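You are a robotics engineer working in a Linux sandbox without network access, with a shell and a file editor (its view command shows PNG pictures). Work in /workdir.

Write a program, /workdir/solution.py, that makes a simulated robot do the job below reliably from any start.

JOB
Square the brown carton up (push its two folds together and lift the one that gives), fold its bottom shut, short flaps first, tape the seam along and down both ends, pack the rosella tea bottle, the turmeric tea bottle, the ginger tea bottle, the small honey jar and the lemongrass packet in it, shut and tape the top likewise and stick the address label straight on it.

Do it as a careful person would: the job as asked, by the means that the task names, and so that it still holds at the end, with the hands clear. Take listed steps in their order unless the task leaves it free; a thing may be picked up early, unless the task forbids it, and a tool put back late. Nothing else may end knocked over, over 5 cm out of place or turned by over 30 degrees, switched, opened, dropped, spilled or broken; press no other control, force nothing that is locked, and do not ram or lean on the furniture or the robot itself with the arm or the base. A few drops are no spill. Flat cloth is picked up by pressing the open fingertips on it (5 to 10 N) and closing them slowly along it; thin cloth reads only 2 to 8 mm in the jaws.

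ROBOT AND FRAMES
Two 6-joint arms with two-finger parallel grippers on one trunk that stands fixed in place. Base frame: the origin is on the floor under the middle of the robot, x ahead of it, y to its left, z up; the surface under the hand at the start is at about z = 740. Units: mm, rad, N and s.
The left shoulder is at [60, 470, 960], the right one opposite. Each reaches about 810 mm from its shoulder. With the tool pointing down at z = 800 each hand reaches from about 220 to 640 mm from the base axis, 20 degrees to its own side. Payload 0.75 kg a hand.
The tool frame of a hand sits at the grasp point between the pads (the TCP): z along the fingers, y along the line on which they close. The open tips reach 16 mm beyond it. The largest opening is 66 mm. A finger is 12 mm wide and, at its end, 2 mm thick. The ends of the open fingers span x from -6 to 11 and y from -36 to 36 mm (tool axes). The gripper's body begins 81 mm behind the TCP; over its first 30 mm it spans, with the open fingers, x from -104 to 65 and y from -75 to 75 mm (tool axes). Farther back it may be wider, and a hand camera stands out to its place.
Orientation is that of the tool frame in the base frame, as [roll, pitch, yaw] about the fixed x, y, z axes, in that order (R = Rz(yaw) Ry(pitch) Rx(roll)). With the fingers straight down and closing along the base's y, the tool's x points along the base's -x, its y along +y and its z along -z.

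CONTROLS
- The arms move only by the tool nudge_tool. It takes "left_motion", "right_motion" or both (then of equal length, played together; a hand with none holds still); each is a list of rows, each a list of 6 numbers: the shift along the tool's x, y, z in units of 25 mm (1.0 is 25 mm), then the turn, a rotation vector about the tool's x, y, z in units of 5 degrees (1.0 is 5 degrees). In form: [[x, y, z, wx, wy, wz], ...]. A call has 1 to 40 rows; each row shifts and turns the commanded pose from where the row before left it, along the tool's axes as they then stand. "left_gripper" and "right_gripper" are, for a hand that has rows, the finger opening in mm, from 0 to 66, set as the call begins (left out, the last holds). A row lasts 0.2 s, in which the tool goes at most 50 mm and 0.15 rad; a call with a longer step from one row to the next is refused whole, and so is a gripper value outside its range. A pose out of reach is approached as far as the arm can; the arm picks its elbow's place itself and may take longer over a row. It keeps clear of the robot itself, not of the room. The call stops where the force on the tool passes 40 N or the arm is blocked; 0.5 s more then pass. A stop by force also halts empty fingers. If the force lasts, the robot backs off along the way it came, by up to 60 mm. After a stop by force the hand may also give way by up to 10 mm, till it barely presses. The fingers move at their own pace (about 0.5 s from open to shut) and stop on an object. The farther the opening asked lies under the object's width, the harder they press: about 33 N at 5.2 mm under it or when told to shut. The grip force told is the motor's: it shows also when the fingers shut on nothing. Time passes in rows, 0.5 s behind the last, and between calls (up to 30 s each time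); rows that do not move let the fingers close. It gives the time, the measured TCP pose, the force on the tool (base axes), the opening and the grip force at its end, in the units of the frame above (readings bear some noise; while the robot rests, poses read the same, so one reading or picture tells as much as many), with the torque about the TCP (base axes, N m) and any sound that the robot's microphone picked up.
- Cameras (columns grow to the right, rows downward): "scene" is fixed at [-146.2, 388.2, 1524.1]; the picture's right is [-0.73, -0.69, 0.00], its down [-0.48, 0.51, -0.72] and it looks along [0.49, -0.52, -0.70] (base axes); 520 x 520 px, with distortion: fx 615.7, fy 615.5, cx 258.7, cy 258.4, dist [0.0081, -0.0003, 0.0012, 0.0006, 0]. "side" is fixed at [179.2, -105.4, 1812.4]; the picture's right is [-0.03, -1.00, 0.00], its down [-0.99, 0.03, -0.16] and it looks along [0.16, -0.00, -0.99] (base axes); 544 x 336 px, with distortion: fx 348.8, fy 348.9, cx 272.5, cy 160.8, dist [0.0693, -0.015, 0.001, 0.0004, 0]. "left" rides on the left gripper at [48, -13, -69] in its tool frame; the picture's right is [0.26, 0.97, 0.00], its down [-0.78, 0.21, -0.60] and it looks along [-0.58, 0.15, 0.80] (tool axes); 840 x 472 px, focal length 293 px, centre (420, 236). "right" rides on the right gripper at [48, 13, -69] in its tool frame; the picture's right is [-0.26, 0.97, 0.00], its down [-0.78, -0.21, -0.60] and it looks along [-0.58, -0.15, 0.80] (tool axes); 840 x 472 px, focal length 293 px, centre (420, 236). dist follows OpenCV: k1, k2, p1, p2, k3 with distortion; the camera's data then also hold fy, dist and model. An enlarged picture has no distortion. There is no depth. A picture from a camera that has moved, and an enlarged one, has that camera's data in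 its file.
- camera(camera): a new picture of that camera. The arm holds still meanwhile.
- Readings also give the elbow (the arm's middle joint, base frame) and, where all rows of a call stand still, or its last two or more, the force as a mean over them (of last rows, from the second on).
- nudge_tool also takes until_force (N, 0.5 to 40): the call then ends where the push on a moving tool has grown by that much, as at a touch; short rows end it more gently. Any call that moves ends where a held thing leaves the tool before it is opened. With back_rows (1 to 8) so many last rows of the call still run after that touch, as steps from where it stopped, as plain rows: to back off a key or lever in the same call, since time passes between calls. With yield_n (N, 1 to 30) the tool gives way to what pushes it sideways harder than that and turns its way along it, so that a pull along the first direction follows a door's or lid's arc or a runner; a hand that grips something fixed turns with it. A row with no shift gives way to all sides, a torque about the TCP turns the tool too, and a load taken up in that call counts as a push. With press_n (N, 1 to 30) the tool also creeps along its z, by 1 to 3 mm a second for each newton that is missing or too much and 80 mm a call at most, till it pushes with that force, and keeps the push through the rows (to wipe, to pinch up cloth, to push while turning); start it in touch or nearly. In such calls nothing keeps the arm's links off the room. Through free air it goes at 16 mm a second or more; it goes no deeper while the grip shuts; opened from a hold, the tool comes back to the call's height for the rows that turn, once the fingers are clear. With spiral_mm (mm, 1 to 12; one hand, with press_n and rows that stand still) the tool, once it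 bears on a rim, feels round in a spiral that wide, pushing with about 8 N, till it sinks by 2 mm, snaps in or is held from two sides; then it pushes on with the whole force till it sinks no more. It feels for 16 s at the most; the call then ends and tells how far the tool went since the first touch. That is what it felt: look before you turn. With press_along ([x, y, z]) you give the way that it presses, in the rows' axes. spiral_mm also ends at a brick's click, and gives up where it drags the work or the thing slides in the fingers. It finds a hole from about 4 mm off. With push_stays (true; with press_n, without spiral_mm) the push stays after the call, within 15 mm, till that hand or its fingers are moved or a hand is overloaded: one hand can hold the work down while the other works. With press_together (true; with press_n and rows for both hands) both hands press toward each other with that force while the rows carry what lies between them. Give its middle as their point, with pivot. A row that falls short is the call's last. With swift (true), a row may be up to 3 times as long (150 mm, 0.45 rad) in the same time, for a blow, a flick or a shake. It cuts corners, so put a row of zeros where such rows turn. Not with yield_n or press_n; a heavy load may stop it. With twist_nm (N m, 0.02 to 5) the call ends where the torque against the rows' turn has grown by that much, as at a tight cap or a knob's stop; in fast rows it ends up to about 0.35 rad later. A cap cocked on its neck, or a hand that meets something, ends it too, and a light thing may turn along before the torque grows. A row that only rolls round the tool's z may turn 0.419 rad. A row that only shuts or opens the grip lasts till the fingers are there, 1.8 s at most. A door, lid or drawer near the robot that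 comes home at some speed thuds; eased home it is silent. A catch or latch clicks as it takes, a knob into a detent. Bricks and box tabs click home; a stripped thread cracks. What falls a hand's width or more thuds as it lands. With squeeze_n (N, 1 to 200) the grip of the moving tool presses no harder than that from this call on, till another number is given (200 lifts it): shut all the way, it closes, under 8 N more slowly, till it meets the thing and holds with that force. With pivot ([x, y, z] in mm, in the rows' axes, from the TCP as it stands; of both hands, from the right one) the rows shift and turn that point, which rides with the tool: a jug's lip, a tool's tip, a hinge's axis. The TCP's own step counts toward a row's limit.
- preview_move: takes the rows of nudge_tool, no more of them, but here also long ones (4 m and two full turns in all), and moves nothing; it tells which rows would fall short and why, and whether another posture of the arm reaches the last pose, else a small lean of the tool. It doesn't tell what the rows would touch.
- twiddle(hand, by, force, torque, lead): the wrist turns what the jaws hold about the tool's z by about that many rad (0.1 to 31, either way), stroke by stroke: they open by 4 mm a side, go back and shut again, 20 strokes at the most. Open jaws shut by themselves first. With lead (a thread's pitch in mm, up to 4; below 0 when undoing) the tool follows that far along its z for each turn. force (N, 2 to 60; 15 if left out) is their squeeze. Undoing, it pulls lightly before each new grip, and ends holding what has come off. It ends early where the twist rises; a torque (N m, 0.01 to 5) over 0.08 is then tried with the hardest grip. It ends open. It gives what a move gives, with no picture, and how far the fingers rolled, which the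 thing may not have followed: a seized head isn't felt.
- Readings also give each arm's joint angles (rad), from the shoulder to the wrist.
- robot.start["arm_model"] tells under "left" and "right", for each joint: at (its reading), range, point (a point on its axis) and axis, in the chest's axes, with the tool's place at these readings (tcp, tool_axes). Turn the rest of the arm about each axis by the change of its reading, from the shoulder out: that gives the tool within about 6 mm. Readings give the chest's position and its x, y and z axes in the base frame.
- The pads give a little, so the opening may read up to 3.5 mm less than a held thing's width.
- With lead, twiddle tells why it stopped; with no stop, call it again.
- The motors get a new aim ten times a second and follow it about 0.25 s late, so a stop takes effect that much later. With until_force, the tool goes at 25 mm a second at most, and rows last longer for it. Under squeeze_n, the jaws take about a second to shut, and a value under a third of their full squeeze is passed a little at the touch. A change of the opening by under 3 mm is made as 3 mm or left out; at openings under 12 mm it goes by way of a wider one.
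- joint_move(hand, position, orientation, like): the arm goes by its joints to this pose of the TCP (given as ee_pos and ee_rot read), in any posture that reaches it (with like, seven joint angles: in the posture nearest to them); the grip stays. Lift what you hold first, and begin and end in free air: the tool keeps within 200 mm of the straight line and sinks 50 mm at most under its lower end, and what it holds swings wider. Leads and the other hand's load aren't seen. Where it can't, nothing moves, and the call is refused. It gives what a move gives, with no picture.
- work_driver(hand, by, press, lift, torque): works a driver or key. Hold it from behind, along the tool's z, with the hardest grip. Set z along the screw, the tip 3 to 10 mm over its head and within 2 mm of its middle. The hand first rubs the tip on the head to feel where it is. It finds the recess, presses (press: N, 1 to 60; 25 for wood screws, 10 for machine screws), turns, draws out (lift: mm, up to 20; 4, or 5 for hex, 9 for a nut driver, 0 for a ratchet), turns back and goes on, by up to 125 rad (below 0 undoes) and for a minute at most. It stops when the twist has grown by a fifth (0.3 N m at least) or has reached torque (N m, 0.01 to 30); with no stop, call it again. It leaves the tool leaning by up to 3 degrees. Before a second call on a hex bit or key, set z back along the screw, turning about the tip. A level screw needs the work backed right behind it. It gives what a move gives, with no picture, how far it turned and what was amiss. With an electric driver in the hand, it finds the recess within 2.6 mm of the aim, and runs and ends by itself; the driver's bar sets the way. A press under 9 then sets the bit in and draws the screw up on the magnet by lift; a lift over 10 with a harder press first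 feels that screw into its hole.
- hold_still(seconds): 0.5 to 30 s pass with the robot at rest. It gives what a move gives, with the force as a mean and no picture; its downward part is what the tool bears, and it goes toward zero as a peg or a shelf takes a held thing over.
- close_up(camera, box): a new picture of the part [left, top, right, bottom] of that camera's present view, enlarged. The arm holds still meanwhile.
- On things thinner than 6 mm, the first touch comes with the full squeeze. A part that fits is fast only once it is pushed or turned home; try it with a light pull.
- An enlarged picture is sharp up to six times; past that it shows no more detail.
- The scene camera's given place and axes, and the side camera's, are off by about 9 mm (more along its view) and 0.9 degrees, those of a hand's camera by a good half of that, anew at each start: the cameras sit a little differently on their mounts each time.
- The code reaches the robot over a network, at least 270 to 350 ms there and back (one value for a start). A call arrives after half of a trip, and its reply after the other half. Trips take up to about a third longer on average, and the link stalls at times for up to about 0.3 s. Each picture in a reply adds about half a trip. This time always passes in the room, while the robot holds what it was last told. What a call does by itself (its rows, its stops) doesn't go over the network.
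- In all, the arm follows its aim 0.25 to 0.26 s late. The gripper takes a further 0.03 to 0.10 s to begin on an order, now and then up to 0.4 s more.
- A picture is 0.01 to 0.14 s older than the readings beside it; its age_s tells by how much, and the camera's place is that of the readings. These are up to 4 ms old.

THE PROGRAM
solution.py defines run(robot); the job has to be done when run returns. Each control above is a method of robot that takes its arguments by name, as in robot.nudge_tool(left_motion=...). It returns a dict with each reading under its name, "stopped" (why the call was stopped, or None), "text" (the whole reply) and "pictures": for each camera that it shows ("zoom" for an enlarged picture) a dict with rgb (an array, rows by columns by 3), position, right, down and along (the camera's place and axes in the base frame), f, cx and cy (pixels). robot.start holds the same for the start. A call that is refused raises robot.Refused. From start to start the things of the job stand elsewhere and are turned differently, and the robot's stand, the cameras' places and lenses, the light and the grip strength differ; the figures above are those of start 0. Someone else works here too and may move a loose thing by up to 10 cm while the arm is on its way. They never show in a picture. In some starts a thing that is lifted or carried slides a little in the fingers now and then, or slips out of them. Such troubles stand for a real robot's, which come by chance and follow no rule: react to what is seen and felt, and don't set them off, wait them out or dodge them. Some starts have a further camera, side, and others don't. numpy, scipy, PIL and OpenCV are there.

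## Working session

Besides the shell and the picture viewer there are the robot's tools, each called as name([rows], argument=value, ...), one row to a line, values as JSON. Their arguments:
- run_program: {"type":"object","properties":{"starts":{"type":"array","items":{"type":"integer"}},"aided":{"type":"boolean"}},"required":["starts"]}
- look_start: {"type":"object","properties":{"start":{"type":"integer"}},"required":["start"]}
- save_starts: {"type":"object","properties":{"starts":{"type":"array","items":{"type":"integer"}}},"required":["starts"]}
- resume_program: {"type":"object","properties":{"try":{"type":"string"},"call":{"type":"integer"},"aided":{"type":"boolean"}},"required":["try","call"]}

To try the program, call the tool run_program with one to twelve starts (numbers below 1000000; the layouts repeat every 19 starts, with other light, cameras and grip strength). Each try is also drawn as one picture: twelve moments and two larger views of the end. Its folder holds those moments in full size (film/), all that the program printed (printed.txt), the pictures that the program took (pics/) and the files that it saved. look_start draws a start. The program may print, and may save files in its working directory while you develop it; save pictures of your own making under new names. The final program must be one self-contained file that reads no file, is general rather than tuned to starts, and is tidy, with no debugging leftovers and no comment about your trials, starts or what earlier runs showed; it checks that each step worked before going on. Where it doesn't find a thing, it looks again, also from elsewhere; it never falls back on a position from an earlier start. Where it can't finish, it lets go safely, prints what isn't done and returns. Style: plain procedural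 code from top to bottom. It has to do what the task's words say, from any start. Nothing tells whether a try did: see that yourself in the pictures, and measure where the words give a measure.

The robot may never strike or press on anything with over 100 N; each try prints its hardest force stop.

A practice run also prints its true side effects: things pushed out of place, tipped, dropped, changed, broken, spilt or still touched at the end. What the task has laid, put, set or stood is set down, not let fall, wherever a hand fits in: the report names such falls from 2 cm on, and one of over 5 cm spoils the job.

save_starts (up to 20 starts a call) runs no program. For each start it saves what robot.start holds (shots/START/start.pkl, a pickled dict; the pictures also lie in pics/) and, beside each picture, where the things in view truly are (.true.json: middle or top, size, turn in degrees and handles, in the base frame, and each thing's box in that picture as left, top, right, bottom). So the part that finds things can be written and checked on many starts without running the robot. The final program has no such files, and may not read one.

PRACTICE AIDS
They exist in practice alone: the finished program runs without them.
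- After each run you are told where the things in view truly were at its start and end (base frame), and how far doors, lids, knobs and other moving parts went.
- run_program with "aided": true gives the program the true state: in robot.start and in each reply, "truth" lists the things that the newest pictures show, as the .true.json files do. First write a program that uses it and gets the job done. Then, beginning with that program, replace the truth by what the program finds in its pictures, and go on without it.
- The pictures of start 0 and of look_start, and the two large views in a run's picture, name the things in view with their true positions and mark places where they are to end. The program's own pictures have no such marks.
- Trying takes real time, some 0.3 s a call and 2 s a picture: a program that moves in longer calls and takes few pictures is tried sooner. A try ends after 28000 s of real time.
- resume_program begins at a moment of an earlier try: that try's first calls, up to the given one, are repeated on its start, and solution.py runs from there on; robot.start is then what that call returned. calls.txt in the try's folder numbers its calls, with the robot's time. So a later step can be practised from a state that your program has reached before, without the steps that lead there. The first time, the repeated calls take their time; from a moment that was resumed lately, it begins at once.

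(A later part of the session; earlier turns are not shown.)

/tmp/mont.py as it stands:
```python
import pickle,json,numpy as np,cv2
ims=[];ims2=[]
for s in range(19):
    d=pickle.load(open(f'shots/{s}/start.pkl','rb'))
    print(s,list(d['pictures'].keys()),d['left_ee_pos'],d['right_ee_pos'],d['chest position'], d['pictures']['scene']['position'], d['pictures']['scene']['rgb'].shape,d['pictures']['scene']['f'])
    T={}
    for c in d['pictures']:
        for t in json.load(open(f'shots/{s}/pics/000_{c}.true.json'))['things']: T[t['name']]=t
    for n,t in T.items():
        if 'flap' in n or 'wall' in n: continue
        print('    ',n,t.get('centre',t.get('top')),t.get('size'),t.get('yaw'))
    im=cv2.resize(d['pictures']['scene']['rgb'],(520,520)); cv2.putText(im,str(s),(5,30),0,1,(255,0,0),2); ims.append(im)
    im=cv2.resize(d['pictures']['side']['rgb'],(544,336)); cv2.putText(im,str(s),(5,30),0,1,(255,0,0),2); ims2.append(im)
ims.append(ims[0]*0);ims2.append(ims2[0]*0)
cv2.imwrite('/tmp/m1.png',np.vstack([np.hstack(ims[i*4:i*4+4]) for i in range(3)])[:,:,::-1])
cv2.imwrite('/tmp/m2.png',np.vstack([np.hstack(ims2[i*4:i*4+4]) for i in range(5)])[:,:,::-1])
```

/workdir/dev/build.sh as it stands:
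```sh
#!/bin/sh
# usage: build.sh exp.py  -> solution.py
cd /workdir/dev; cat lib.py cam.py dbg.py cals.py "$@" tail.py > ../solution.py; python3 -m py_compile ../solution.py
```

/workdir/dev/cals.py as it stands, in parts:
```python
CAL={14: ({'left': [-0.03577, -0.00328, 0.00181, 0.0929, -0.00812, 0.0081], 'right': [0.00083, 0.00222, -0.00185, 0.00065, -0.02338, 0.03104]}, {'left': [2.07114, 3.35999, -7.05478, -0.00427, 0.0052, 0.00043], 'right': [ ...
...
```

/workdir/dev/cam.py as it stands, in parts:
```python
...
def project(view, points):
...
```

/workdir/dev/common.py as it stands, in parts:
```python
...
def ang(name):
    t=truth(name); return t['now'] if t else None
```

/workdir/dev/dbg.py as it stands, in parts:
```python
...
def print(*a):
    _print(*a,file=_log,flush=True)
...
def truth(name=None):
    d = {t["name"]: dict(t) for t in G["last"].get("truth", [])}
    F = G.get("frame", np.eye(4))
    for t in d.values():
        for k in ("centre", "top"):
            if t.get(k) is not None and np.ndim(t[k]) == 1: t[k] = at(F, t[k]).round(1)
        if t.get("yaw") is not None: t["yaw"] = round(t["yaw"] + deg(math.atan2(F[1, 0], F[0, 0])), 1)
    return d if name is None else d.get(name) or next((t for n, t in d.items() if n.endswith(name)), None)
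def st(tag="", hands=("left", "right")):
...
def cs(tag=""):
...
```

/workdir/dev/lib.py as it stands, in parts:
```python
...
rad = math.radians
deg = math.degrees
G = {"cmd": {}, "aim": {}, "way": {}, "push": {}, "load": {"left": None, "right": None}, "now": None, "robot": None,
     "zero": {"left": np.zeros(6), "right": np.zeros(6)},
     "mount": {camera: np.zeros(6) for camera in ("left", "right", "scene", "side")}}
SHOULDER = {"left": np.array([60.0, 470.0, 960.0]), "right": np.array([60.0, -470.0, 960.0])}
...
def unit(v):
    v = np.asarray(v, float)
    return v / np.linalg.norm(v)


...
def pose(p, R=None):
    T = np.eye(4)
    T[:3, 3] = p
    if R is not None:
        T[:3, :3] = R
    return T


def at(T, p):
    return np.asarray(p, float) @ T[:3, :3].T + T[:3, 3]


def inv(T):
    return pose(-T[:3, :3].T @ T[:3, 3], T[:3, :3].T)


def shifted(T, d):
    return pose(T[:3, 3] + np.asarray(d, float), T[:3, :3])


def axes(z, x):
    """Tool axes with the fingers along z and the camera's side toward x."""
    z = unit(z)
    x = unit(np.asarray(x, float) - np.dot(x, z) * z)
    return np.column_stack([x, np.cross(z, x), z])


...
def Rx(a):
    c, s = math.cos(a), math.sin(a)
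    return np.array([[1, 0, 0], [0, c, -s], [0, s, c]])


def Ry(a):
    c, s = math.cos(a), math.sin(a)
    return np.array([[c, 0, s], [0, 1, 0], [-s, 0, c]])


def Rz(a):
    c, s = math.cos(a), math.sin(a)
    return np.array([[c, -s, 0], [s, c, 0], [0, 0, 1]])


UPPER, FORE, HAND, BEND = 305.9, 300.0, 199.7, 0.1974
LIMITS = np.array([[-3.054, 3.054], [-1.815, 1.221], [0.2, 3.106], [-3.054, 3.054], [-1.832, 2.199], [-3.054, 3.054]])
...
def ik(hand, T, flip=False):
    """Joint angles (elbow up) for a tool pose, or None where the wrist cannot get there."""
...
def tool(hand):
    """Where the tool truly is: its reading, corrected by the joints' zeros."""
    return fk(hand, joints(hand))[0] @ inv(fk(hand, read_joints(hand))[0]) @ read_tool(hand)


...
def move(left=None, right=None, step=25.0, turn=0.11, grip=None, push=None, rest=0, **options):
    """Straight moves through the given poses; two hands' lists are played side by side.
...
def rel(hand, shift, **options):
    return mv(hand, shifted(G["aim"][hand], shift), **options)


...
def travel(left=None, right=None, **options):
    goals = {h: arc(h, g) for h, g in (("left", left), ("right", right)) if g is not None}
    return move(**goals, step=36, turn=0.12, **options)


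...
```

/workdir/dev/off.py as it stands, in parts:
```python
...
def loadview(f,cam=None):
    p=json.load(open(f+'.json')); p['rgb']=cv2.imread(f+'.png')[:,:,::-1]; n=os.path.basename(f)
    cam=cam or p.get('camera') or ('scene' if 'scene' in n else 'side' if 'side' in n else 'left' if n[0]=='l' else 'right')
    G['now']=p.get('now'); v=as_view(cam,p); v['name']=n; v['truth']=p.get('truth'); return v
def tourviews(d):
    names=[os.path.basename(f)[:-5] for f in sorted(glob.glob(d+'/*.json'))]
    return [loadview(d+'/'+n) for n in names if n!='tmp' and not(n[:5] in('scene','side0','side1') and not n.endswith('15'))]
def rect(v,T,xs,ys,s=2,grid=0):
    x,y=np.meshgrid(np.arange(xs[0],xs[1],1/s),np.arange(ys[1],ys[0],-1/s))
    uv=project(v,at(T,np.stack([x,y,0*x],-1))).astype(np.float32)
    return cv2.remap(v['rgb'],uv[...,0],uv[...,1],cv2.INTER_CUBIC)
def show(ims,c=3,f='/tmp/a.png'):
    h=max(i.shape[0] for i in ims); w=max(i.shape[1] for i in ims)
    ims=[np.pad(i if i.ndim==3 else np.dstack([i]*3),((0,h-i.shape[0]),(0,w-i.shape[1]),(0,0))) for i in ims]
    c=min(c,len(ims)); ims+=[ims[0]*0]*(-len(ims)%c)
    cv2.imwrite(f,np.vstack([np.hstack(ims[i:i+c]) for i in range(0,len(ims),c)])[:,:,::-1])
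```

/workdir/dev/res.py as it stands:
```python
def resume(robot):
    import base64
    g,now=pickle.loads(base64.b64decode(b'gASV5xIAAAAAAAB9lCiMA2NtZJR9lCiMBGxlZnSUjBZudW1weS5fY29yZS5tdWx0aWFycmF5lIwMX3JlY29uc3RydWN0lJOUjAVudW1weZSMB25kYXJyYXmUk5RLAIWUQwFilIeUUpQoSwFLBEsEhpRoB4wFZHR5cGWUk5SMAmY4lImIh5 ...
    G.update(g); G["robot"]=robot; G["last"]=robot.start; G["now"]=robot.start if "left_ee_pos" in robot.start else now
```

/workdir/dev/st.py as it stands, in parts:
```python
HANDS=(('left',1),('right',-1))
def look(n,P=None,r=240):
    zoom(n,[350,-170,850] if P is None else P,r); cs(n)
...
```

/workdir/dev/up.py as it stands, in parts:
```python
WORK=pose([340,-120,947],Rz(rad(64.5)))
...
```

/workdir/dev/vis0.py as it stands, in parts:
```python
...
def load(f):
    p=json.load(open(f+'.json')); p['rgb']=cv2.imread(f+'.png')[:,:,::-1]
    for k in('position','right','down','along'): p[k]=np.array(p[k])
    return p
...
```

```bash
cd /workdir/dev && ./log 43 | cut -c1-220 && ./mont.py -c 2 -w 700 -r 43 'h*' && cat ../runs/043_start14/calls.txt | cut -c1-80 | tail -32
```

```text
## /workdir/runs/043_start14
lift t=54 |l [361 49 757] e=[-3.7 -0.2 1.9] F=[3 11 2] g=0 |r [368 -327 798] e=[-2.1 4.3 0.9] F=[0 -15 -4] g=0
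 C=[364 -65 742] -88.2/0 lw=15.9
30,4 t=56 |l [362 31 771] e=[0.9 1.1 0.6] F=[8 5 -7] g=0 |r [368 -337 822] e=[-0.3 1.3 1.1] F=[4 -13 0] g=0
 C=[364 -84 749] -89.2/4 lw=30
45,6 t=58 |l [366 2 781] e=[4.8 0.6 5.1] F=[1 10 2] g=0 |r [367 -347 853] e=[-1.2 2.6 3.] F=[0 -8 0] g=0
 C=[368 -115 755] -89.2/7 lw=46.8
60,6 t=60 |l [365 -30 778] e=[4.6 1.7 4.8] F=[-4 16 4] g=0 |r [368 -354 879] e=[-0.4 2.5 2.] F=[0 -6 0] g=0
 C=[367 -149 755] -89.2/7 lw=61.3
75,6 t=62 |l [363 -65 774] e=[2.4 1.2 2.5] F=[-4 15 4] g=0 |r [367 -355 898] e=[-0.6 1.5 1.9] F=[0 -3 1] g=0
 C=[367 -185 754] -88.2/6 lw=75.8
84,4 t=64 |l [366 -95 766] e=[4.8 0.4 2.8] F=[-6 12 4] g=0 |r [369 -357 906] e=[1. 1.7 2.5] F=[3 -3 1] g=0
 C=[368 -216 750] -89.2/4 lw=85.4
88 t=65 |r [369 -336 908] e=[1. 1.8 2.7] F=[-3 -4 19] g=0
 C=[367 -218 751] -88.2/5 lw=94.6
left off C=[367 -217 742] -88.2/0 lw=90.6
100 t=69 |r [368 -303 905] e=[0.2 4.2 1.6] F=[-1 -1 16] g=0
 C=[367 -217 742] -88.2/0 lw=102.7
115 t=71 |r [367 -264 891] e=[-1.3 5.9 -0.5] F=[0 2 10] g=0
 C=[366 -218 742] -88.2/0 lw=118.8
134 t=73 |r [366 -236 858] e=[-2.2 -7.6 -6.] F=[-6 -6 9] g=0
 C=[367 -214 742] -88.2/0 lw=135
held C=[367 -214 742] -88.2/0 lw=135
115 t=77 |r [366 -271 888] e=[-2.4 -1.3 -4.] F=[6 2 -2] g=0
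 C=[367 -203 742] -88.2/0 lw=112.5
100 t=79 |r [366 -308 902] e=[-1.9 -1.3 -1.4] F=[6 3 -3] g=0
 C=[367 -203 742] -88.2/0 lw=96.5
88 t=81 |r [367 -339 905] e=[-1.1 -0.7 -0.8] F=[6 2 -2] g=0
 C=[367 -203 742] -88.2/0 lw=85.8
z1 C=[367 -203 742] -88.2/0 lw=85.5 rw=85.5
pinch t=101 |l [236 -206 899] e=[-1.4 -2.1 4.3] F=[0 11 5] g=3
 C=[367 -203 742] -88.2/0 bb=-4.6 lw=83.9 rw=83.9
carried t=112 |l [350 -59 1038] e=[-2.2 -0.5 -0.8] F=[-5 15 -5] g=2
 C=[285 -200 908] -25.1/90 bb=-2.3 lw=83.9 rw=83.9
down t=114 |l [351 -59 1019] e=[-1.1 0. 0.5] F=[8 -18 3] g=2
 C=[287 -199 889] -24.1/90 bb=-2.3 lw=83.9 rw=83.9
z11 C=[287 -201 881] -25.1/90 bb=-1.3 lw=82.9 rw=82.9
{'name': 'brown carton', 'centre': array([287.3, -201.7, 881.]), 'size': [220.0, 131.0, 4.0], 'yaw': -25.1, 'tilt': 90, 'foot_top_z': [816.0, 947.0]} {'name': 'brown carton inside', 'top': array([319.2, -132.2, 941.]), '
['/workdir/runs/043_start14'] 4
28 49.5 s nudge_tool
29 50.9 s nudge_tool
30 54.2 s nudge_tool
31 55.9 s nudge_tool
32 57.8 s nudge_tool
33 59.9 s nudge_tool
34 61.8 s nudge_tool
35 63.6 s nudge_tool
36 65.1 s nudge_tool
37 67.1 s nudge_tool
38 68.7 s nudge_tool
39 70.6 s nudge_tool
40 73.0 s nudge_tool
41 74.8 s hold_still
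42 77.1 s nudge_tool
43 78.9 s nudge_tool
44 80.6 s nudge_tool
45 82.5 s nudge_tool
46 82.8 s camera
47 83.4 s close_up
48 85.6 s nudge_tool
49 87.7 s nudge_tool
50 93.8 s nudge_tool
51 96.6 s nudge_tool
52 98.7 s nudge_tool
53 100.8 s nudge_tool
54 109.7 s nudge_tool
55 112.4 s nudge_tool
56 114.0 s nudge_tool
57 115.9 s nudge_tool
58 117.9 s nudge_tool
59 118.3 s close_up
```

View /tmp/a.png

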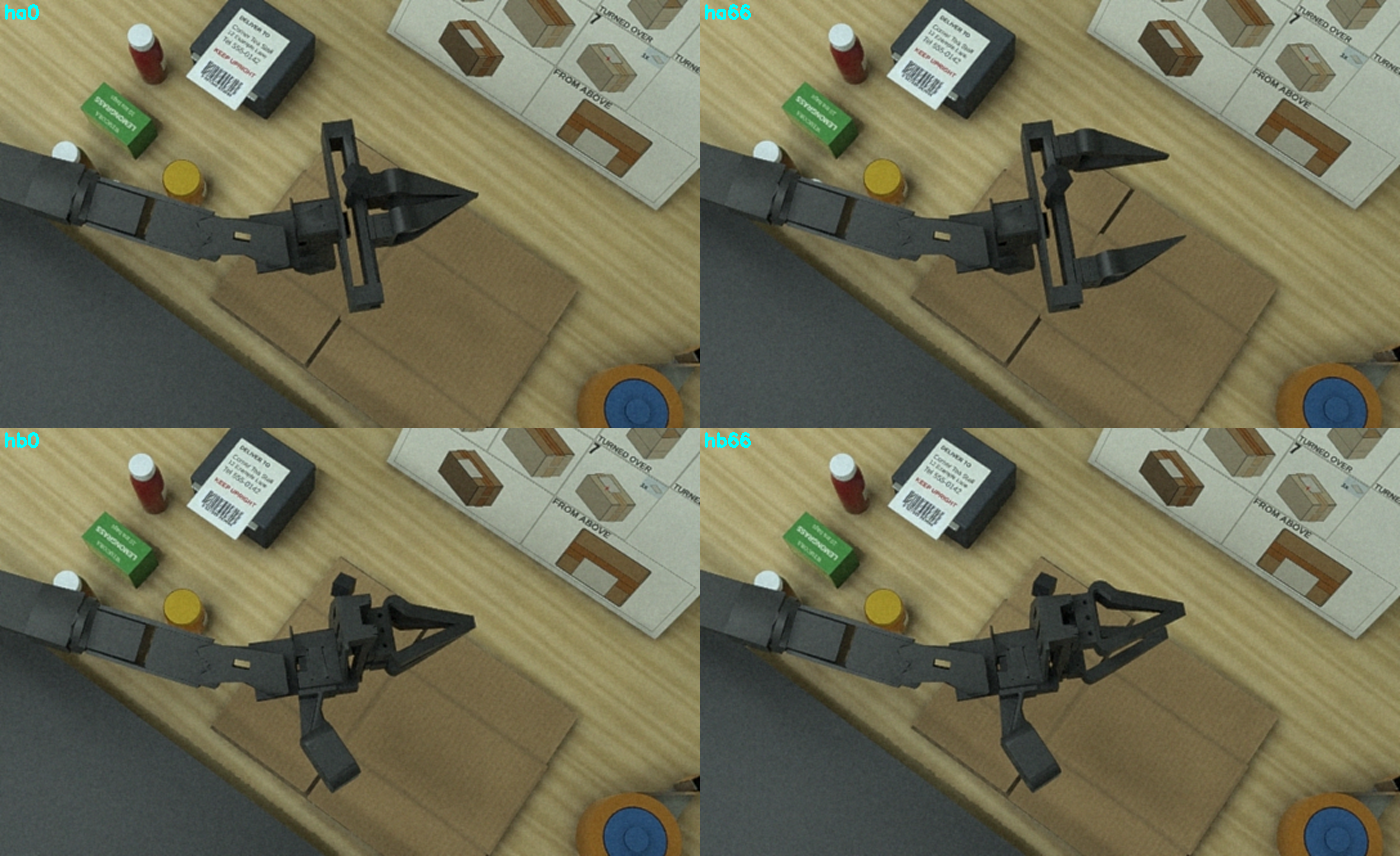

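```bash
cd /workdir/dev && cat off.py && cat > t5.py <<'E'
from off import *
exec(open('cals.py').read())
z,m,_=CAL[14]; G['zero']={k:np.array(v) for k,v in z.items()}; G['mount']={k:np.array(v) for k,v in m.items()}
out=[]
for n,ax in (('ha66',1),('hb66',0),('ha0',1),('hb0',0)):
    f=f'/workdir/runs/043_start14/{n}'
    v=loadview(f+'.png'); G['now']=json.load(open(f+'.json'))['now']; T=tool('left')
    a,b=np.meshgrid(np.arange(-180,30,.5),np.arange(-130,90,.5))
    P=np.zeros(a.shape+(3,)); P[...,2]=a; P[...,ax]=b
    uv=project(v,at(T,P)).astype(np.float32)
    im=cv2.remap(v['rgb'],uv[...,0],uv[...,1],cv2.INTER_CUBIC)[:,:,::-1].copy(); im=cv2.convertScaleAbs(im,alpha=1.6)
    for k in range(-175,30,25): cv2.line(im,((k+180)*2,0),((k+180)*2,440),(0,255,255),1); cv2.putText(im,str(k),((k+180)*2,12),0,.4,(0,0,255))
    for k in range(-125,90,25): cv2.line(im,(0,(k+130)*2),(420,(k+130)*2),(0,255,255),1); cv2.putText(im,str(k),(0,(k+130)*2),0,.4,(0,0,255))
    out.append(im)
cv2.imwrite('/tmp/a.png',np.hstack(out))
E
python3 t5.py
```

```text
"""offline helpers: the program's modules in one namespace + saved pictures as views"""
import glob,json,pickle,sys,time,os
for _f in ('lib.py','cam.py','cal.py','see.py'):
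    if os.path.exists('/workdir/dev/'+_f): exec(compile(open('/workdir/dev/'+_f).read(),_f,'exec'))
np.set_printoptions(precision=2,suppress=True,linewidth=200)
from lay import things
def loadview(f,cam=None):
    p=json.load(open(f+'.json')); p['rgb']=cv2.imread(f+'.png')[:,:,::-1]; n=os.path.basename(f)
    cam=cam or p.get('camera') or ('scene' if 'scene' in n else 'side' if 'side' in n else 'left' if n[0]=='l' else 'right')
    G['now']=p.get('now'); v=as_view(cam,p); v['name']=n; v['truth']=p.get('truth'); return v
def tourviews(d):
    names=[os.path.basename(f)[:-5] for f in sorted(glob.glob(d+'/*.json'))]
    return [loadview(d+'/'+n) for n in names if n!='tmp' and not(n[:5] in('scene','side0','side1') and not n.endswith('15'))]
def rect(v,T,xs,ys,s=2,grid=0):
    x,y=np.meshgrid(np.arange(xs[0],xs[1],1/s),np.arange(ys[1],ys[0],-1/s))
    uv=project(v,at(T,np.stack([x,y,0*x],-1))).astype(np.float32)
    return cv2.remap(v['rgb'],uv[...,0],uv[...,1],cv2.INTER_CUBIC)
def show(ims,c=3,f='/tmp/a.png'):
    h=max(i.shape[0] for i in ims); w=max(i.shape[1] for i in ims)
    ims=[np.pad(i if i.ndim==3 else np.dstack([i]*3),((0,h-i.shape[0]),(0,w-i.shape[1]),(0,0))) for i in ims]
    c=min(c,len(ims)); ims+=[ims[0]*0]*(-len(ims)%c)
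    cv2.imwrite(f,np.vstack([np.hstack(ims[i:i+c]) for i in range(0,len(ims),c)])[:,:,::-1])Traceback (most recent call last):
  File "/workdir/dev/t5.py", line 7, in <module>
    v=loadview(f+'.png'); G['now']=json.load(open(f+'.json'))['now']; T=tool('left')
  File "/workdir/dev/off.py", line 8, in loadview
    p=json.load(open(f+'.json')); p['rgb']=cv2.imread(f+'.png')[:,:,::-1]; n=os.path.basename(f)
                ~~~~^^^^^^^^^^^
FileNotFoundError: [Errno 2] No such file or directory: '/workdir/runs/043_start14/ha66.png.json'
```

View /tmp/a.png

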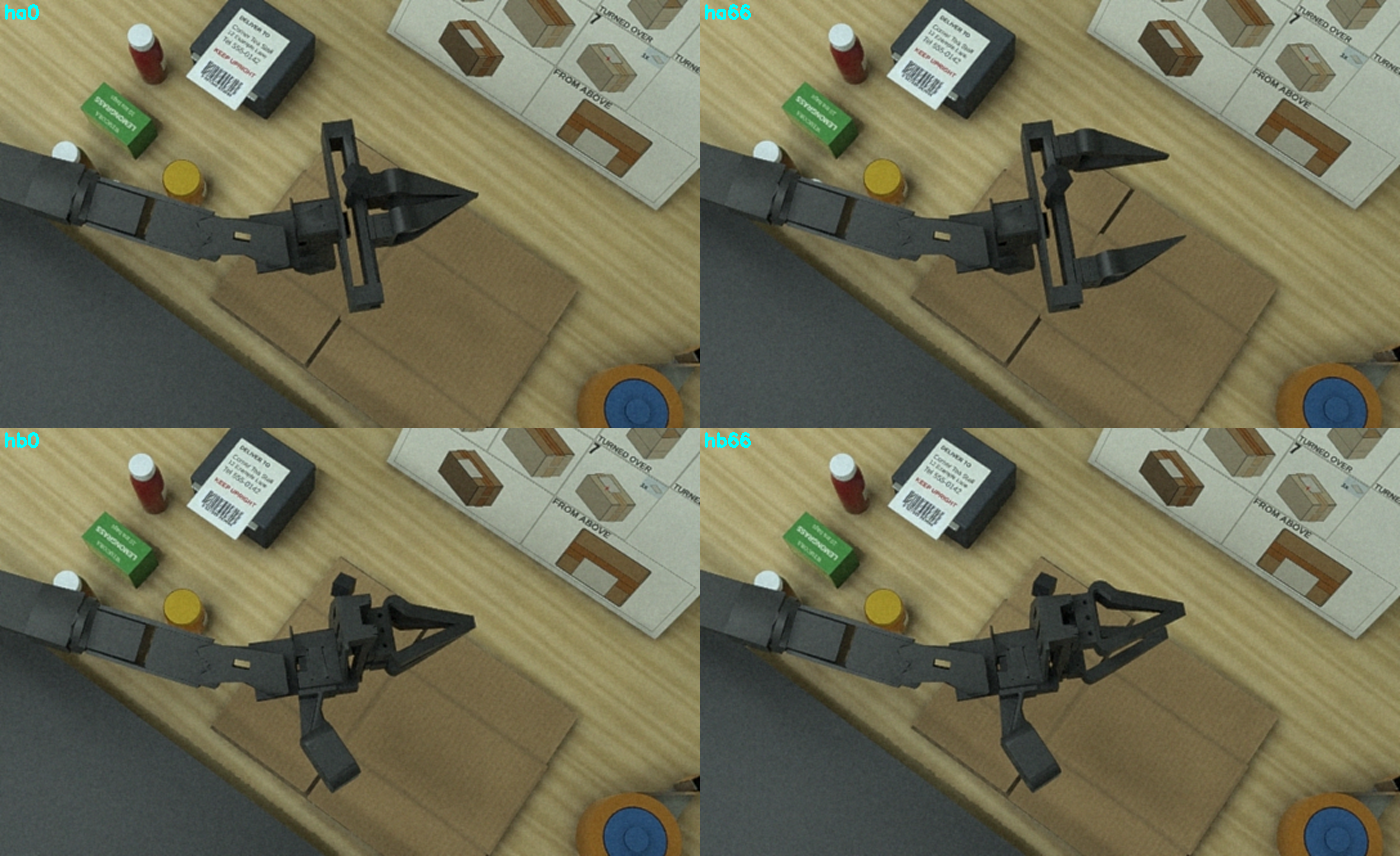

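```bash
cd /workdir/dev && sed -i "s/loadview(f+'.png')/loadview(f)/" t5.py && python3 t5.py && echo ok
```

```text
ok
```

View /tmp/a.png

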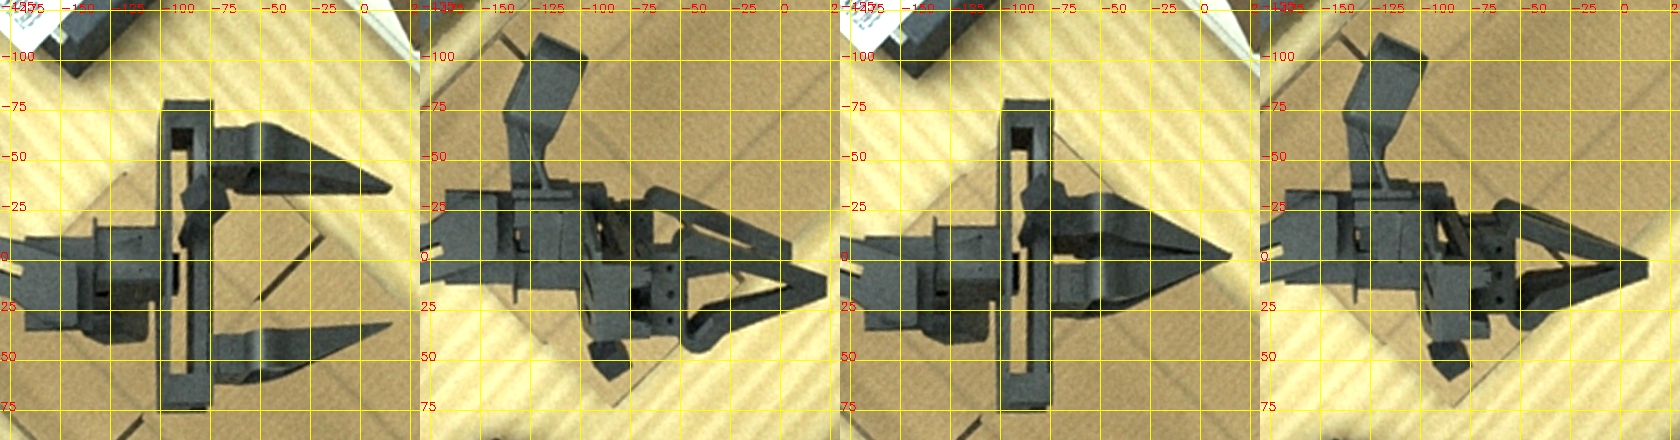

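```bash
cd /workdir/dev
cat > fl.py <<'E'
def BOX(rim=947):
    """frame at the middle of the rim, y along the seam"""
    t=truth('brown carton'); th=rad(ang('left wall') or ang('right wall') or 90)
    R=Rz(rad(t['yaw']+90)); c=np.array(t['centre'])+R@[76,-75*math.cos(th),0]
    return pose([c[0],c[1],rim],R)
def edge_on(out,lean,side):
    """hand leaning toward out (its closing axis in that plane), the camera toward side"""
    return axes(-Z*math.cos(lean)-np.asarray(out)*math.sin(lean),side)
def flap_tip(B,out,half,drop,phi,r,R,clear=0,along=0):
    out=np.asarray(out,float)
    d=Z*math.cos(phi)-out*math.sin(phi); n=out*math.cos(phi)+Z*math.sin(phi)
    p=out*half-Z*drop+r*d+(2+clear)*n+along*np.cross(Z,out)
    return B@pose(p-R@[2,0,15],R),-B[:3,:3]@n
def shorts(B,top=127,r=52,F=4):
    R={'left':edge_on(Y,rad(22),-X),'right':edge_on(-Y,rad(14),-X)}
    def go(phis,F,clear=0,up=0,**k):
        P={h:[flap_tip(B,s*Y,111.5,3.5,rad(p),r,R[h],clear) for p in phis] for h,s in HANDS}
        move(**{h:[shifted(p[0],[0,0,up]) for p in P[h]] for h in P},push={h:P[h][-1][1]*F for h in P},**k); st(f's{phis[-1]}'); cs()
    travel(**{h:shifted(flap_tip(B,s*Y,111.5,3.5,0,r,R[h],30)[0],[0,0,50]) for h,s in HANDS},grip=0)
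    go([0],0,25)
    go([0],0,4,step=8)
    go([10,20],F/2,step=6); go([30,45],F,step=6); look('z2',B[:3,3]); go([60,75,90],F,step=6); go([105,115,top],F,step=6)
    look('z3',B[:3,3])
    go([115,100,90,80],0,step=8)
    move(**{h:shifted(G['aim'][h],B[:3,:3]@[0,s*50,100]) for h,s in HANDS}); look('z4',B[:3,3])
E
cat > e24.py <<'E'
def run(robot):
    resume(robot); B=BOX(); print(B[:3,3])
    rel('left',[0,0,30])
    shorts(B)
E
./mkres.py 43 14 59 && ./build.sh common.py sq.py st.py fl.py res.py e24.py && ./dry.py 43 14 59
```

```text
/workdir/runs/043_start14 calls 59 rec 59 index 58 close_up
dry: calls 9 time 139 | last: ["move(**{h:shifted(G['aim'][h],B[:3,:3]@[0,s*50,100]) for h,s in HANDS}); look('z4',B[:3,3])", 'raise Trouble(f"the {h} hand cannot reach {np.round(poses[h][-1][:3, 3])}")', '<run_path>.Trouble: the left hand cannot reach [ 224.  -86. 1068.]'] None
```

```bash
cd /workdir/dev && sed -i 's/B\[:3,:3\]@\[0,s\*50,100\])/B[:3,:3]@[0,s*30,0]+[0,s*25,90])/' fl.py && ./build.sh common.py sq.py st.py fl.py res.py e24.py && ./dry.py 43 14 59
```

```text
dry: calls 10 time 141 | last: z4 C=[ 287 -201  881] -25.1/90 bb=-1.3 bt=0.3 lw=82.9 rw=82.9
```

resume_program(try="043_start14", call=59, aided=true)

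```text
start 14: the program ran to its end; ended at 143 s after 14 calls; force stops 0; side effects: none; picture: runs/044_start14/film.png
truly, at the start (base frame, mm): brown carton middle [363.0, -75.0, 742.0], turned -90.0 degrees; rosella tea bottle middle [421.0, 278.0, 795.0], turned 113.0 degrees; brown carton inside top [303.0, -75.0, 818.0], turned -90.0 degrees; turmeric tea bottle middle [247.0, 180.0, 795.0], turned -92.0 degrees; ginger tea bottle middle [251.0, 255.0, 795.0], turned -106.0 degrees; small honey jar middle [316.0, 140.0, 772.0], turned 88.0 degrees; lemongrass packet middle [334.0, 259.0, 770.0], turned 87.0 degrees; address label middle [478.0, 175.0, 815.0], turned -90.0 degrees; brown carton left wall middle [363.0, -40.0, 748.0], turned to 2.0 degrees (shut 90.0, open 0.0); brown carton left bottom flap middle [263.0, -40.0, 748.0], turned to 0.0 degrees (shut 90.0, open 0.0); brown carton front bottom flap middle [259.0, -75.0, 742.0], turned to 0.0 degrees (shut 90.0, open 0.0); brown carton left top flap middle [463.0, -40.0, 748.0], turned to 0.0 degrees (shut 90.0, open 0.0); brown carton front top flap middle [467.0, -75.0, 742.0], turned to 0.0 degrees (shut 90.0, open 0.0); brown carton back wall middle [363.0, -225.0, 751.0], turned to 178.0 degrees (shut 90.0, open 0.0); brown carton back bottom flap middle [259.0, -225.0, 751.0], turned to 0.0 degrees (shut 90.0, open 0.0); brown carton back top flap middle [467.0, -225.0, 751.0], turned to 0.0 degrees (shut 90.0, open 0.0)
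truly, at the end (base frame, mm): brown carton middle [286.0, -203.0, 881.0], turned -27.0 degrees; rosella tea bottle middle [421.0, 278.0, 795.0], turned 113.0 degrees; brown carton inside top [321.0, -135.0, 941.0], turned -27.0 degrees; turmeric tea bottle middle [247.0, 180.0, 795.0], turned -92.0 degrees; ginger tea bottle middle [251.0, 255.0, 795.0], turned -106.0 degrees; small honey jar middle [316.0, 140.0, 772.0], turned 88.0 degrees; lemongrass packet middle [334.0, 259.0, 770.0], turned 87.0 degrees; address label middle [478.0, 175.0, 815.0], turned -90.0 degrees; brown carton right bottom flap middle [393.0, -170.0, 957.0], turned to 69.4 degrees (shut 90.0, open 0.0); brown carton left bottom flap middle [256.0, -103.0, 957.0], turned to 68.9 degrees (shut 90.0, open 0.0); brown carton front bottom flap middle [286.0, -204.0, 985.0], turned to -1.4 degrees (shut 90.0, open 0.0); brown carton back bottom flap middle [363.0, -69.0, 985.0], turned to -1.4 degrees (shut 90.0, open 0.0); brown carton right wall middle [424.0, -188.0, 881.0], turned to 87.4 degrees (shut 90.0, open 0.0); brown carton left wall middle [225.0, -85.0, 881.0], turned to 87.4 degrees (shut 90.0, open 0.0); brown carton back wall middle [362.0, -70.0, 881.0], turned to 92.6 degrees (shut 90.0, open 0.0); brown carton right top flap middle [424.0, -188.0, 782.0], turned to 0.0 degrees (shut 90.0, open 0.0)
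truly, parts that move: brown carton left wall turns from 90 (shut) to 0 (open) degrees: 2 at the start, 2 to 135 on the way, 87.4 at the end; brown carton left bottom flap turns from 90 (shut) to 0 (open) degrees: 0 at the start, 0 to 129.1 on the way, 68.9 at the end; brown carton front bottom flap turns from 90 (shut) to 0 (open) degrees: 0 at the start, -1.9 to 0 on the way, -1.4 at the end; brown carton left top flap turns from 90 (shut) to 0 (open) degrees: 0 at the start, 0 to 0 on the way, -0 at the end; brown carton front top flap turns from 90 (shut) to 0 (open) degrees: 0 at the start, 0 to 0 on the way, 0 at the end; brown carton back wall turns from 90 (shut) to 0 (open) degrees: 178 at the start, 45 to 178 on the way, 92.6 at the end; brown carton back bottom flap turns from 90 (shut) to 0 (open) degrees: 0 at the start, -4.6 to 0 on the way, -1.4 at the end; brown carton back top flap turns from 90 (shut) to 0 (open) degrees: 0 at the start, 0 to 0.3 on the way, 0.3 at the end
```

```bash
cd /workdir/dev && ./log | cut -c1-220 && ./mont.py -c 3 -w 460 'z*'
```

```text
## /workdir/runs/044_start14
[327.9 -136.8 947.]
s0 t=126 |l [199 -74 1011] e=[0.4 0. 1.8] F=[1 -18 3] g=0 |r [457 -196 1012] e=[-0.7 -1. 2.4] F=[13 8 2] g=0
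 C=[287 -201 881] -25.1/90 bb=-1.3 lw=82.9 rw=82.9
s0 t=127 |l [218 -82 1008] e=[0.9 0.4 -1.3] F=[-3 15 -5] g=0 |r [438 -188 1012] e=[-0.2 -1.7 2.1] F=[13 6 2] g=0
 C=[287 -201 882] -25.1/90 bb=-1.3 lw=82.9 rb=0.4 rw=82.9
s20 t=129 |l [228 -94 1006] e=[-8.7 -2.1 -0.6] F=[-6 18 0] g=0 |r [423 -183 1010] e=[4.1 -6.3 2.3] F=[14 6 4] g=0
 C=[285 -204 881] -25.1/90 bb=-1.3 lb=13.6 lw=83.1 rb=13.3 rw=83.1
s45 t=131 |l [244 -103 995] e=[-10.3 -2.4 -0.5] F=[-6 15 0] g=0 |r [403 -173 999] e=[1.8 -4.4 2.6] F=[12 5 6] g=0
 C=[285 -205 881] -25.1/90 bb=-2.2 fb=-1.9 lb=38.4 lw=83.7 rb=40.4 rw=83.7
z2 C=[285 -205 881] -25.1/90 bb=-2.2 fb=-1.9 lb=38.5 lw=83.8 rb=40.5 rw=83.8
s90 t=135 |l [265 -108 962] e=[-4.8 -0.8 2.9] F=[3 -19 7] g=0 |r [387 -165 957] e=[1.4 -3. -3.2] F=[3 1 6] g=0
 C=[291 -205 881] -26.1/90 bb=-1.4 fb=-1.4 lb=85.5 lw=87.5 rb=93.8 rw=87.5
s127 t=137 |l [258 -104 931] e=[-3.7 -0.8 3.] F=[4 -17 6] g=0 |r [396 -170 927] e=[1.2 -3.8 -1.2] F=[-1 0 6] g=0
 C=[291 -206 881] -26.1/90 bb=-1.4 fb=-1.4 lb=128.4 lw=87.5 rb=130 rw=87.5
z3 C=[291 -206 881] -26.1/90 bb=-1.4 fb=-1.4 lb=129.1 lw=87.5 rb=130.5 rw=87.5
s80 t=140 |l [268 -107 967] e=[-0.8 -0. -1.1] F=[-4 17 -4] g=0 |r [386 -163 970] e=[-1.1 -1. 1.] F=[1 2 -3] g=0
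 C=[292 -205 881] -26.1/90 bb=-1.4 fb=-1.4 lb=80.2 lw=87.4 rb=79.5 rw=87.4
z4 C=[291 -204 881] -26.1/90 bb=-1.4 fb=-1.4 lb=68.9 lw=87.4 rb=69.4 rw=87.4
['/workdir/runs/044_start14'] 3
```

View /tmp/a.png

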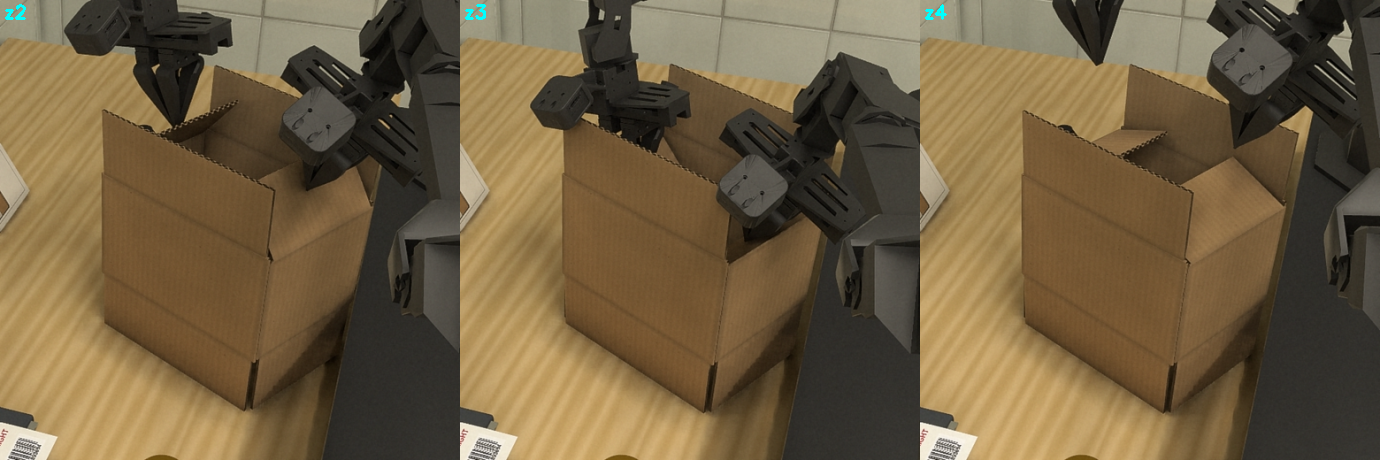

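```bash
cd /workdir/dev
cat > t6.py <<'E'
from lib import *
import itertools
def gunpose(B,y,z,psi,beta,grip=246.5):
    # gun axes: ex handle->nose, ey opposite to travel
    K=B@pose([0,y,z],Rx(-psi)@np.column_stack([[1,0,0],[0,-1,0],[0,0,-1]]))
    return K@pose([0,33.5,-grip],Ry(beta))
def path(B,beta,p0=0):
    W=[(-140,-50,p0),(-126,-50,p0),(-126,0,p0),(-114,12,p0),(-60,12,p0+10),(0,12,25),(60,12,35),(114,12,45),(126,0,45),(126,-50,45),(126,-50,28),(150,-30,28)]
    return [gunpose(B,y,z,rad(p),beta) for y,z,p in W]
def margin(T):
    w=T[:3,3]-T[:3,2]*HAND-SHOULDER['right']; q=ik('right',T)
    if q is None: return -1
    return min((605.9-np.linalg.norm(w))/200,(q-LIMITS[:,0]).min(),(LIMITS[:,1]-q).min())
for cx,cy in ((350,-130),(360,-180),(360,-240),(400,-180)):
  print(cx,cy)
  for beta in (-30,-15,0,15,30):
    s=''
    for yaw in range(0,360,15):
        m=min(margin(T) for rim in (947,878) for T in path(pose([cx,cy,rim],Rz(rad(yaw))),rad(beta)))
        if m>0.03: s+=f' {yaw}:{m:.2f}'
    print('  ',beta,s)
E
python3 t6.py
```

```text
350 -130
   -30  225:0.09
   -15 
   0 
   15 
   30 
360 -180
   -30  210:0.16
   -15 
   0 
   15 
   30  45:0.03
360 -240
   -30  180:0.04 195:0.19 210:0.33
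   -15  210:0.07
   0 
   15 
   30  45:0.08
400 -180
   -30  210:0.10
   -15 
   0 
   15 
   30  45:0.04
```

```bash
cd /workdir/dev && ls ../runs/019_start*/ && ./mont.py -c 3 -w 520 -r 19 -s 6 g0 h1 h2 i2 i3 h4
```

```text
../runs/019_start14/:
calls.txt
film
film.png
log.txt
pics
printed.txt
r5.json
r5.png
r6.5.json
r6.5.png
r8.json
r8.png
rec.pkl
solution.py
tmp.json
tmp.png
z1.json
z1.png

../runs/019_start33/:
calls.txt
film
film.png
log.txt
pics
printed.txt
r0.json
r0.png
rec.pkl
solution.py
tmp.json
tmp.png
z1.json
z1.png
z2.json
z2.png

../runs/019_start6/:
calls.txt
film
film.png
g0.json
g0.png
h1.json
h1.png
h2.json
h2.png
h3.json
h3.png
h4.json
h4.png
i2.json
i2.png
i3.json
i3.png
log.txt
pics
printed.txt
rec.pkl
solution.py
tmp.json
tmp.png
['/workdir/runs/019_start6'] 6
```

View /tmp/a.png

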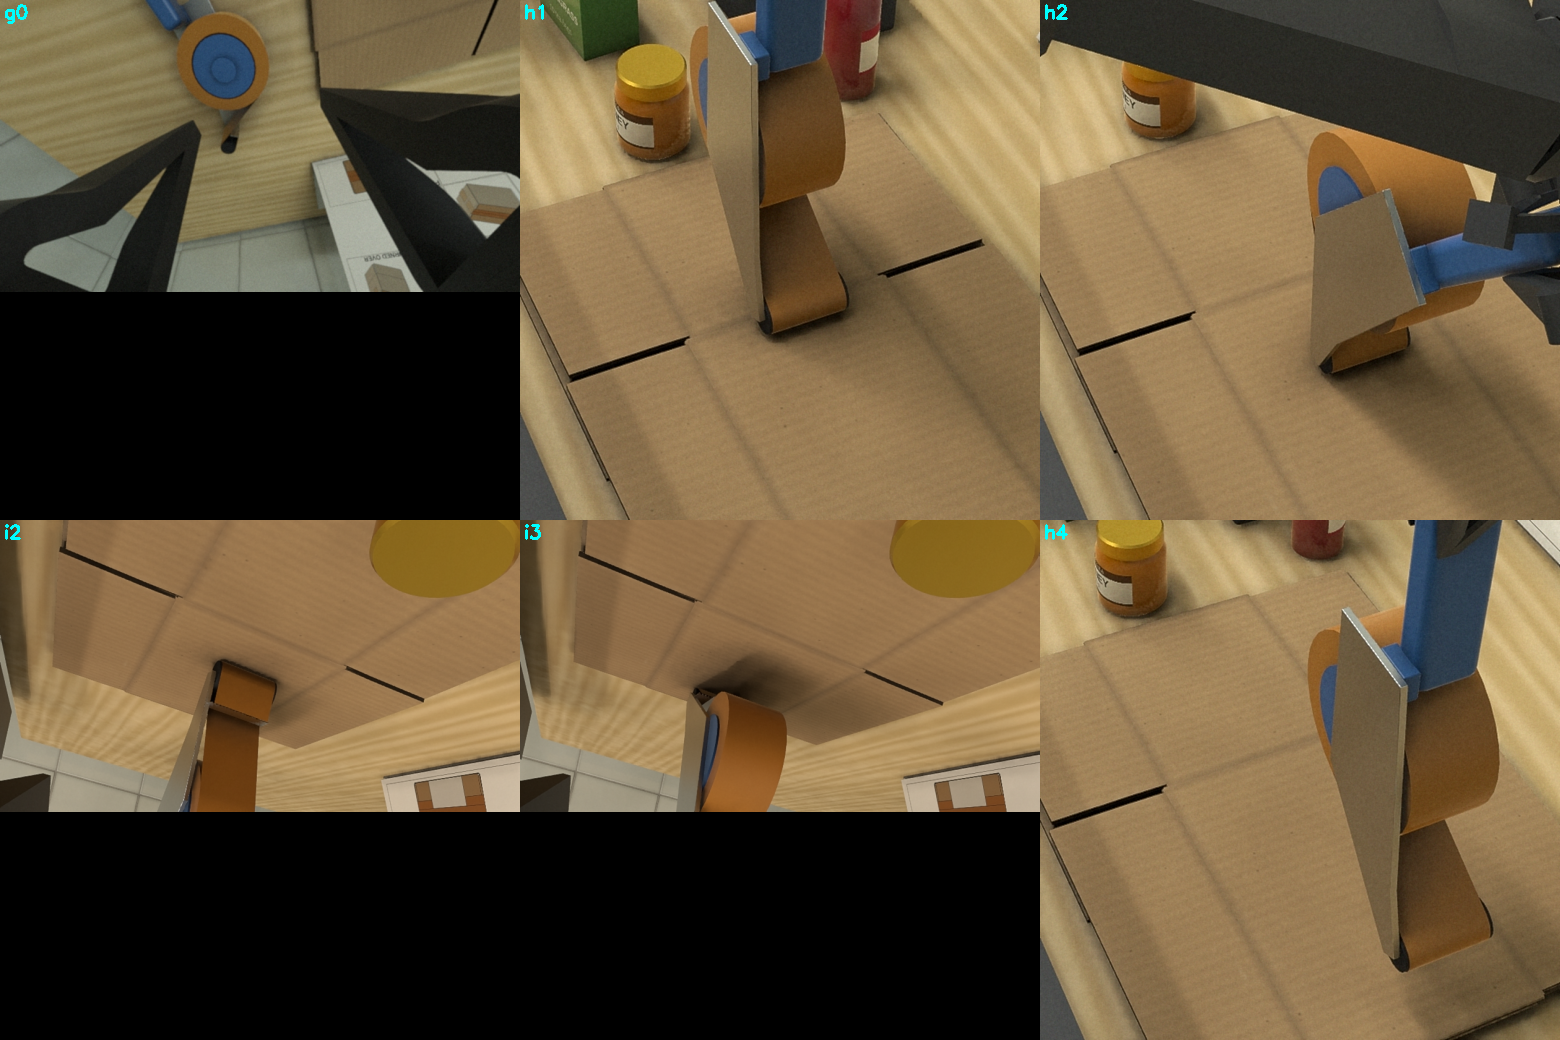

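```bash
cd /workdir/dev && cat > t7.py <<'E'
from off import *
exec(open('cals.py').read())
z,m,(dx,dy,yaw,cx,cy)=CAL[14]; G['zero']={k:np.array(v) for k,v in z.items()}; G['mount']={k:np.array(v) for k,v in m.items()}
F=pose([cx+dx,cy+dy,0],Rz(rad(yaw)))@pose([-cx,-cy,0])
V=tourviews('/workdir/runs/033_start14')
K=F@pose([372,-471,793],Rz(rad(10)))
P=at(K,[130,-40,0]); best=[]
for v in V:
    uv=project(v,P); h,w=v['rgb'].shape[:2]; d=P-v['T'][:3,3]
    if 20<uv[0]<w-20 and 20<uv[1]<h-20 and at(inv(v['T']),P)[2]>0: best.append((round(deg(math.acos(-unit(d)[2]))),round(np.linalg.norm(d)/v['K'][0,0],2),v['name']))
print(sorted(best))
N={v['name']:v for v in V}
ims=[rect(N[b[2]],K,(-160,170),(-90,80),2.4) for b in sorted(best)[:2]]
ims+= [N['zsideA']['rgb'],N['zsceneA']['rgb']]
show(ims,2)
E
python3 t7.py
```

```text
[(26, np.float64(1.96), 'zsideC'), (26, np.float64(1.98), 'zsideA'), (26, np.float64(2.45), 'side15'), (28, np.float64(0.9), 'r04'), (34, np.float64(1.6), 'r11'), (39, np.float64(2.14), 'r08'), (47, np.float64(1.19), 'r10'), (49, np.float64(1.47), 'r00'), (50, np.float64(2.92), 'l03'), (52, np.float64(1.28), 'r05'), (54, np.float64(1.71), 'r15'), (55, np.float64(1.26), 'r09'), (56, np.float64(2.67), 'l18'), (57, np.float64(2.76), 'l01'), (61, np.float64(1.24), 'zsceneC'), (61, np.float64(1.39), 'zsceneA'), (61, np.float64(2.04), 'scene15'), (64, np.float64(1.53), 'r16'), (64, np.float64(3.12), 'l13'), (70, np.float64(2.85), 'l00'), (70, np.float64(2.9), 'l11'), (72, np.float64(2.23), 'l14'), (72, np.float64(2.33), 'l12'), (72, np.float64(3.51), 'l15'), (73, np.float64(2.3), 'l06'), (75, np.float64(2.79), 'l04'), (76, np.float64(3.53), 'l02'), (77, np.float64(3.01), 'l07'), (79, np.float64(3.57), 'l16'), (80, np.float64(3.61), 'l08'), (81, np.float64(3.4), 'l10'),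 (82, np.float64(3.63), 'l09')]
```

```bash
cd /workdir/dev && cat >> t7.py <<'E'
ims=[rect(N[n],K,(-160,170),(-90,80),2.4) for n in ('r04','r10')]
ims=[cv2.convertScaleAbs(i,alpha=1.3) for i in ims]
ims+= [cv2.resize(N['zsideA']['rgb'][:, 60:420],None,fx=2,fy=2,interpolation=cv2.INTER_CUBIC)[:500],cv2.resize(N['zsceneA']['rgb'],None,fx=1.5,fy=1.5,interpolation=cv2.INTER_CUBIC)[:500]]
show(ims,2)
E
python3 t7.py >/dev/null
```

```text
(no output)
```

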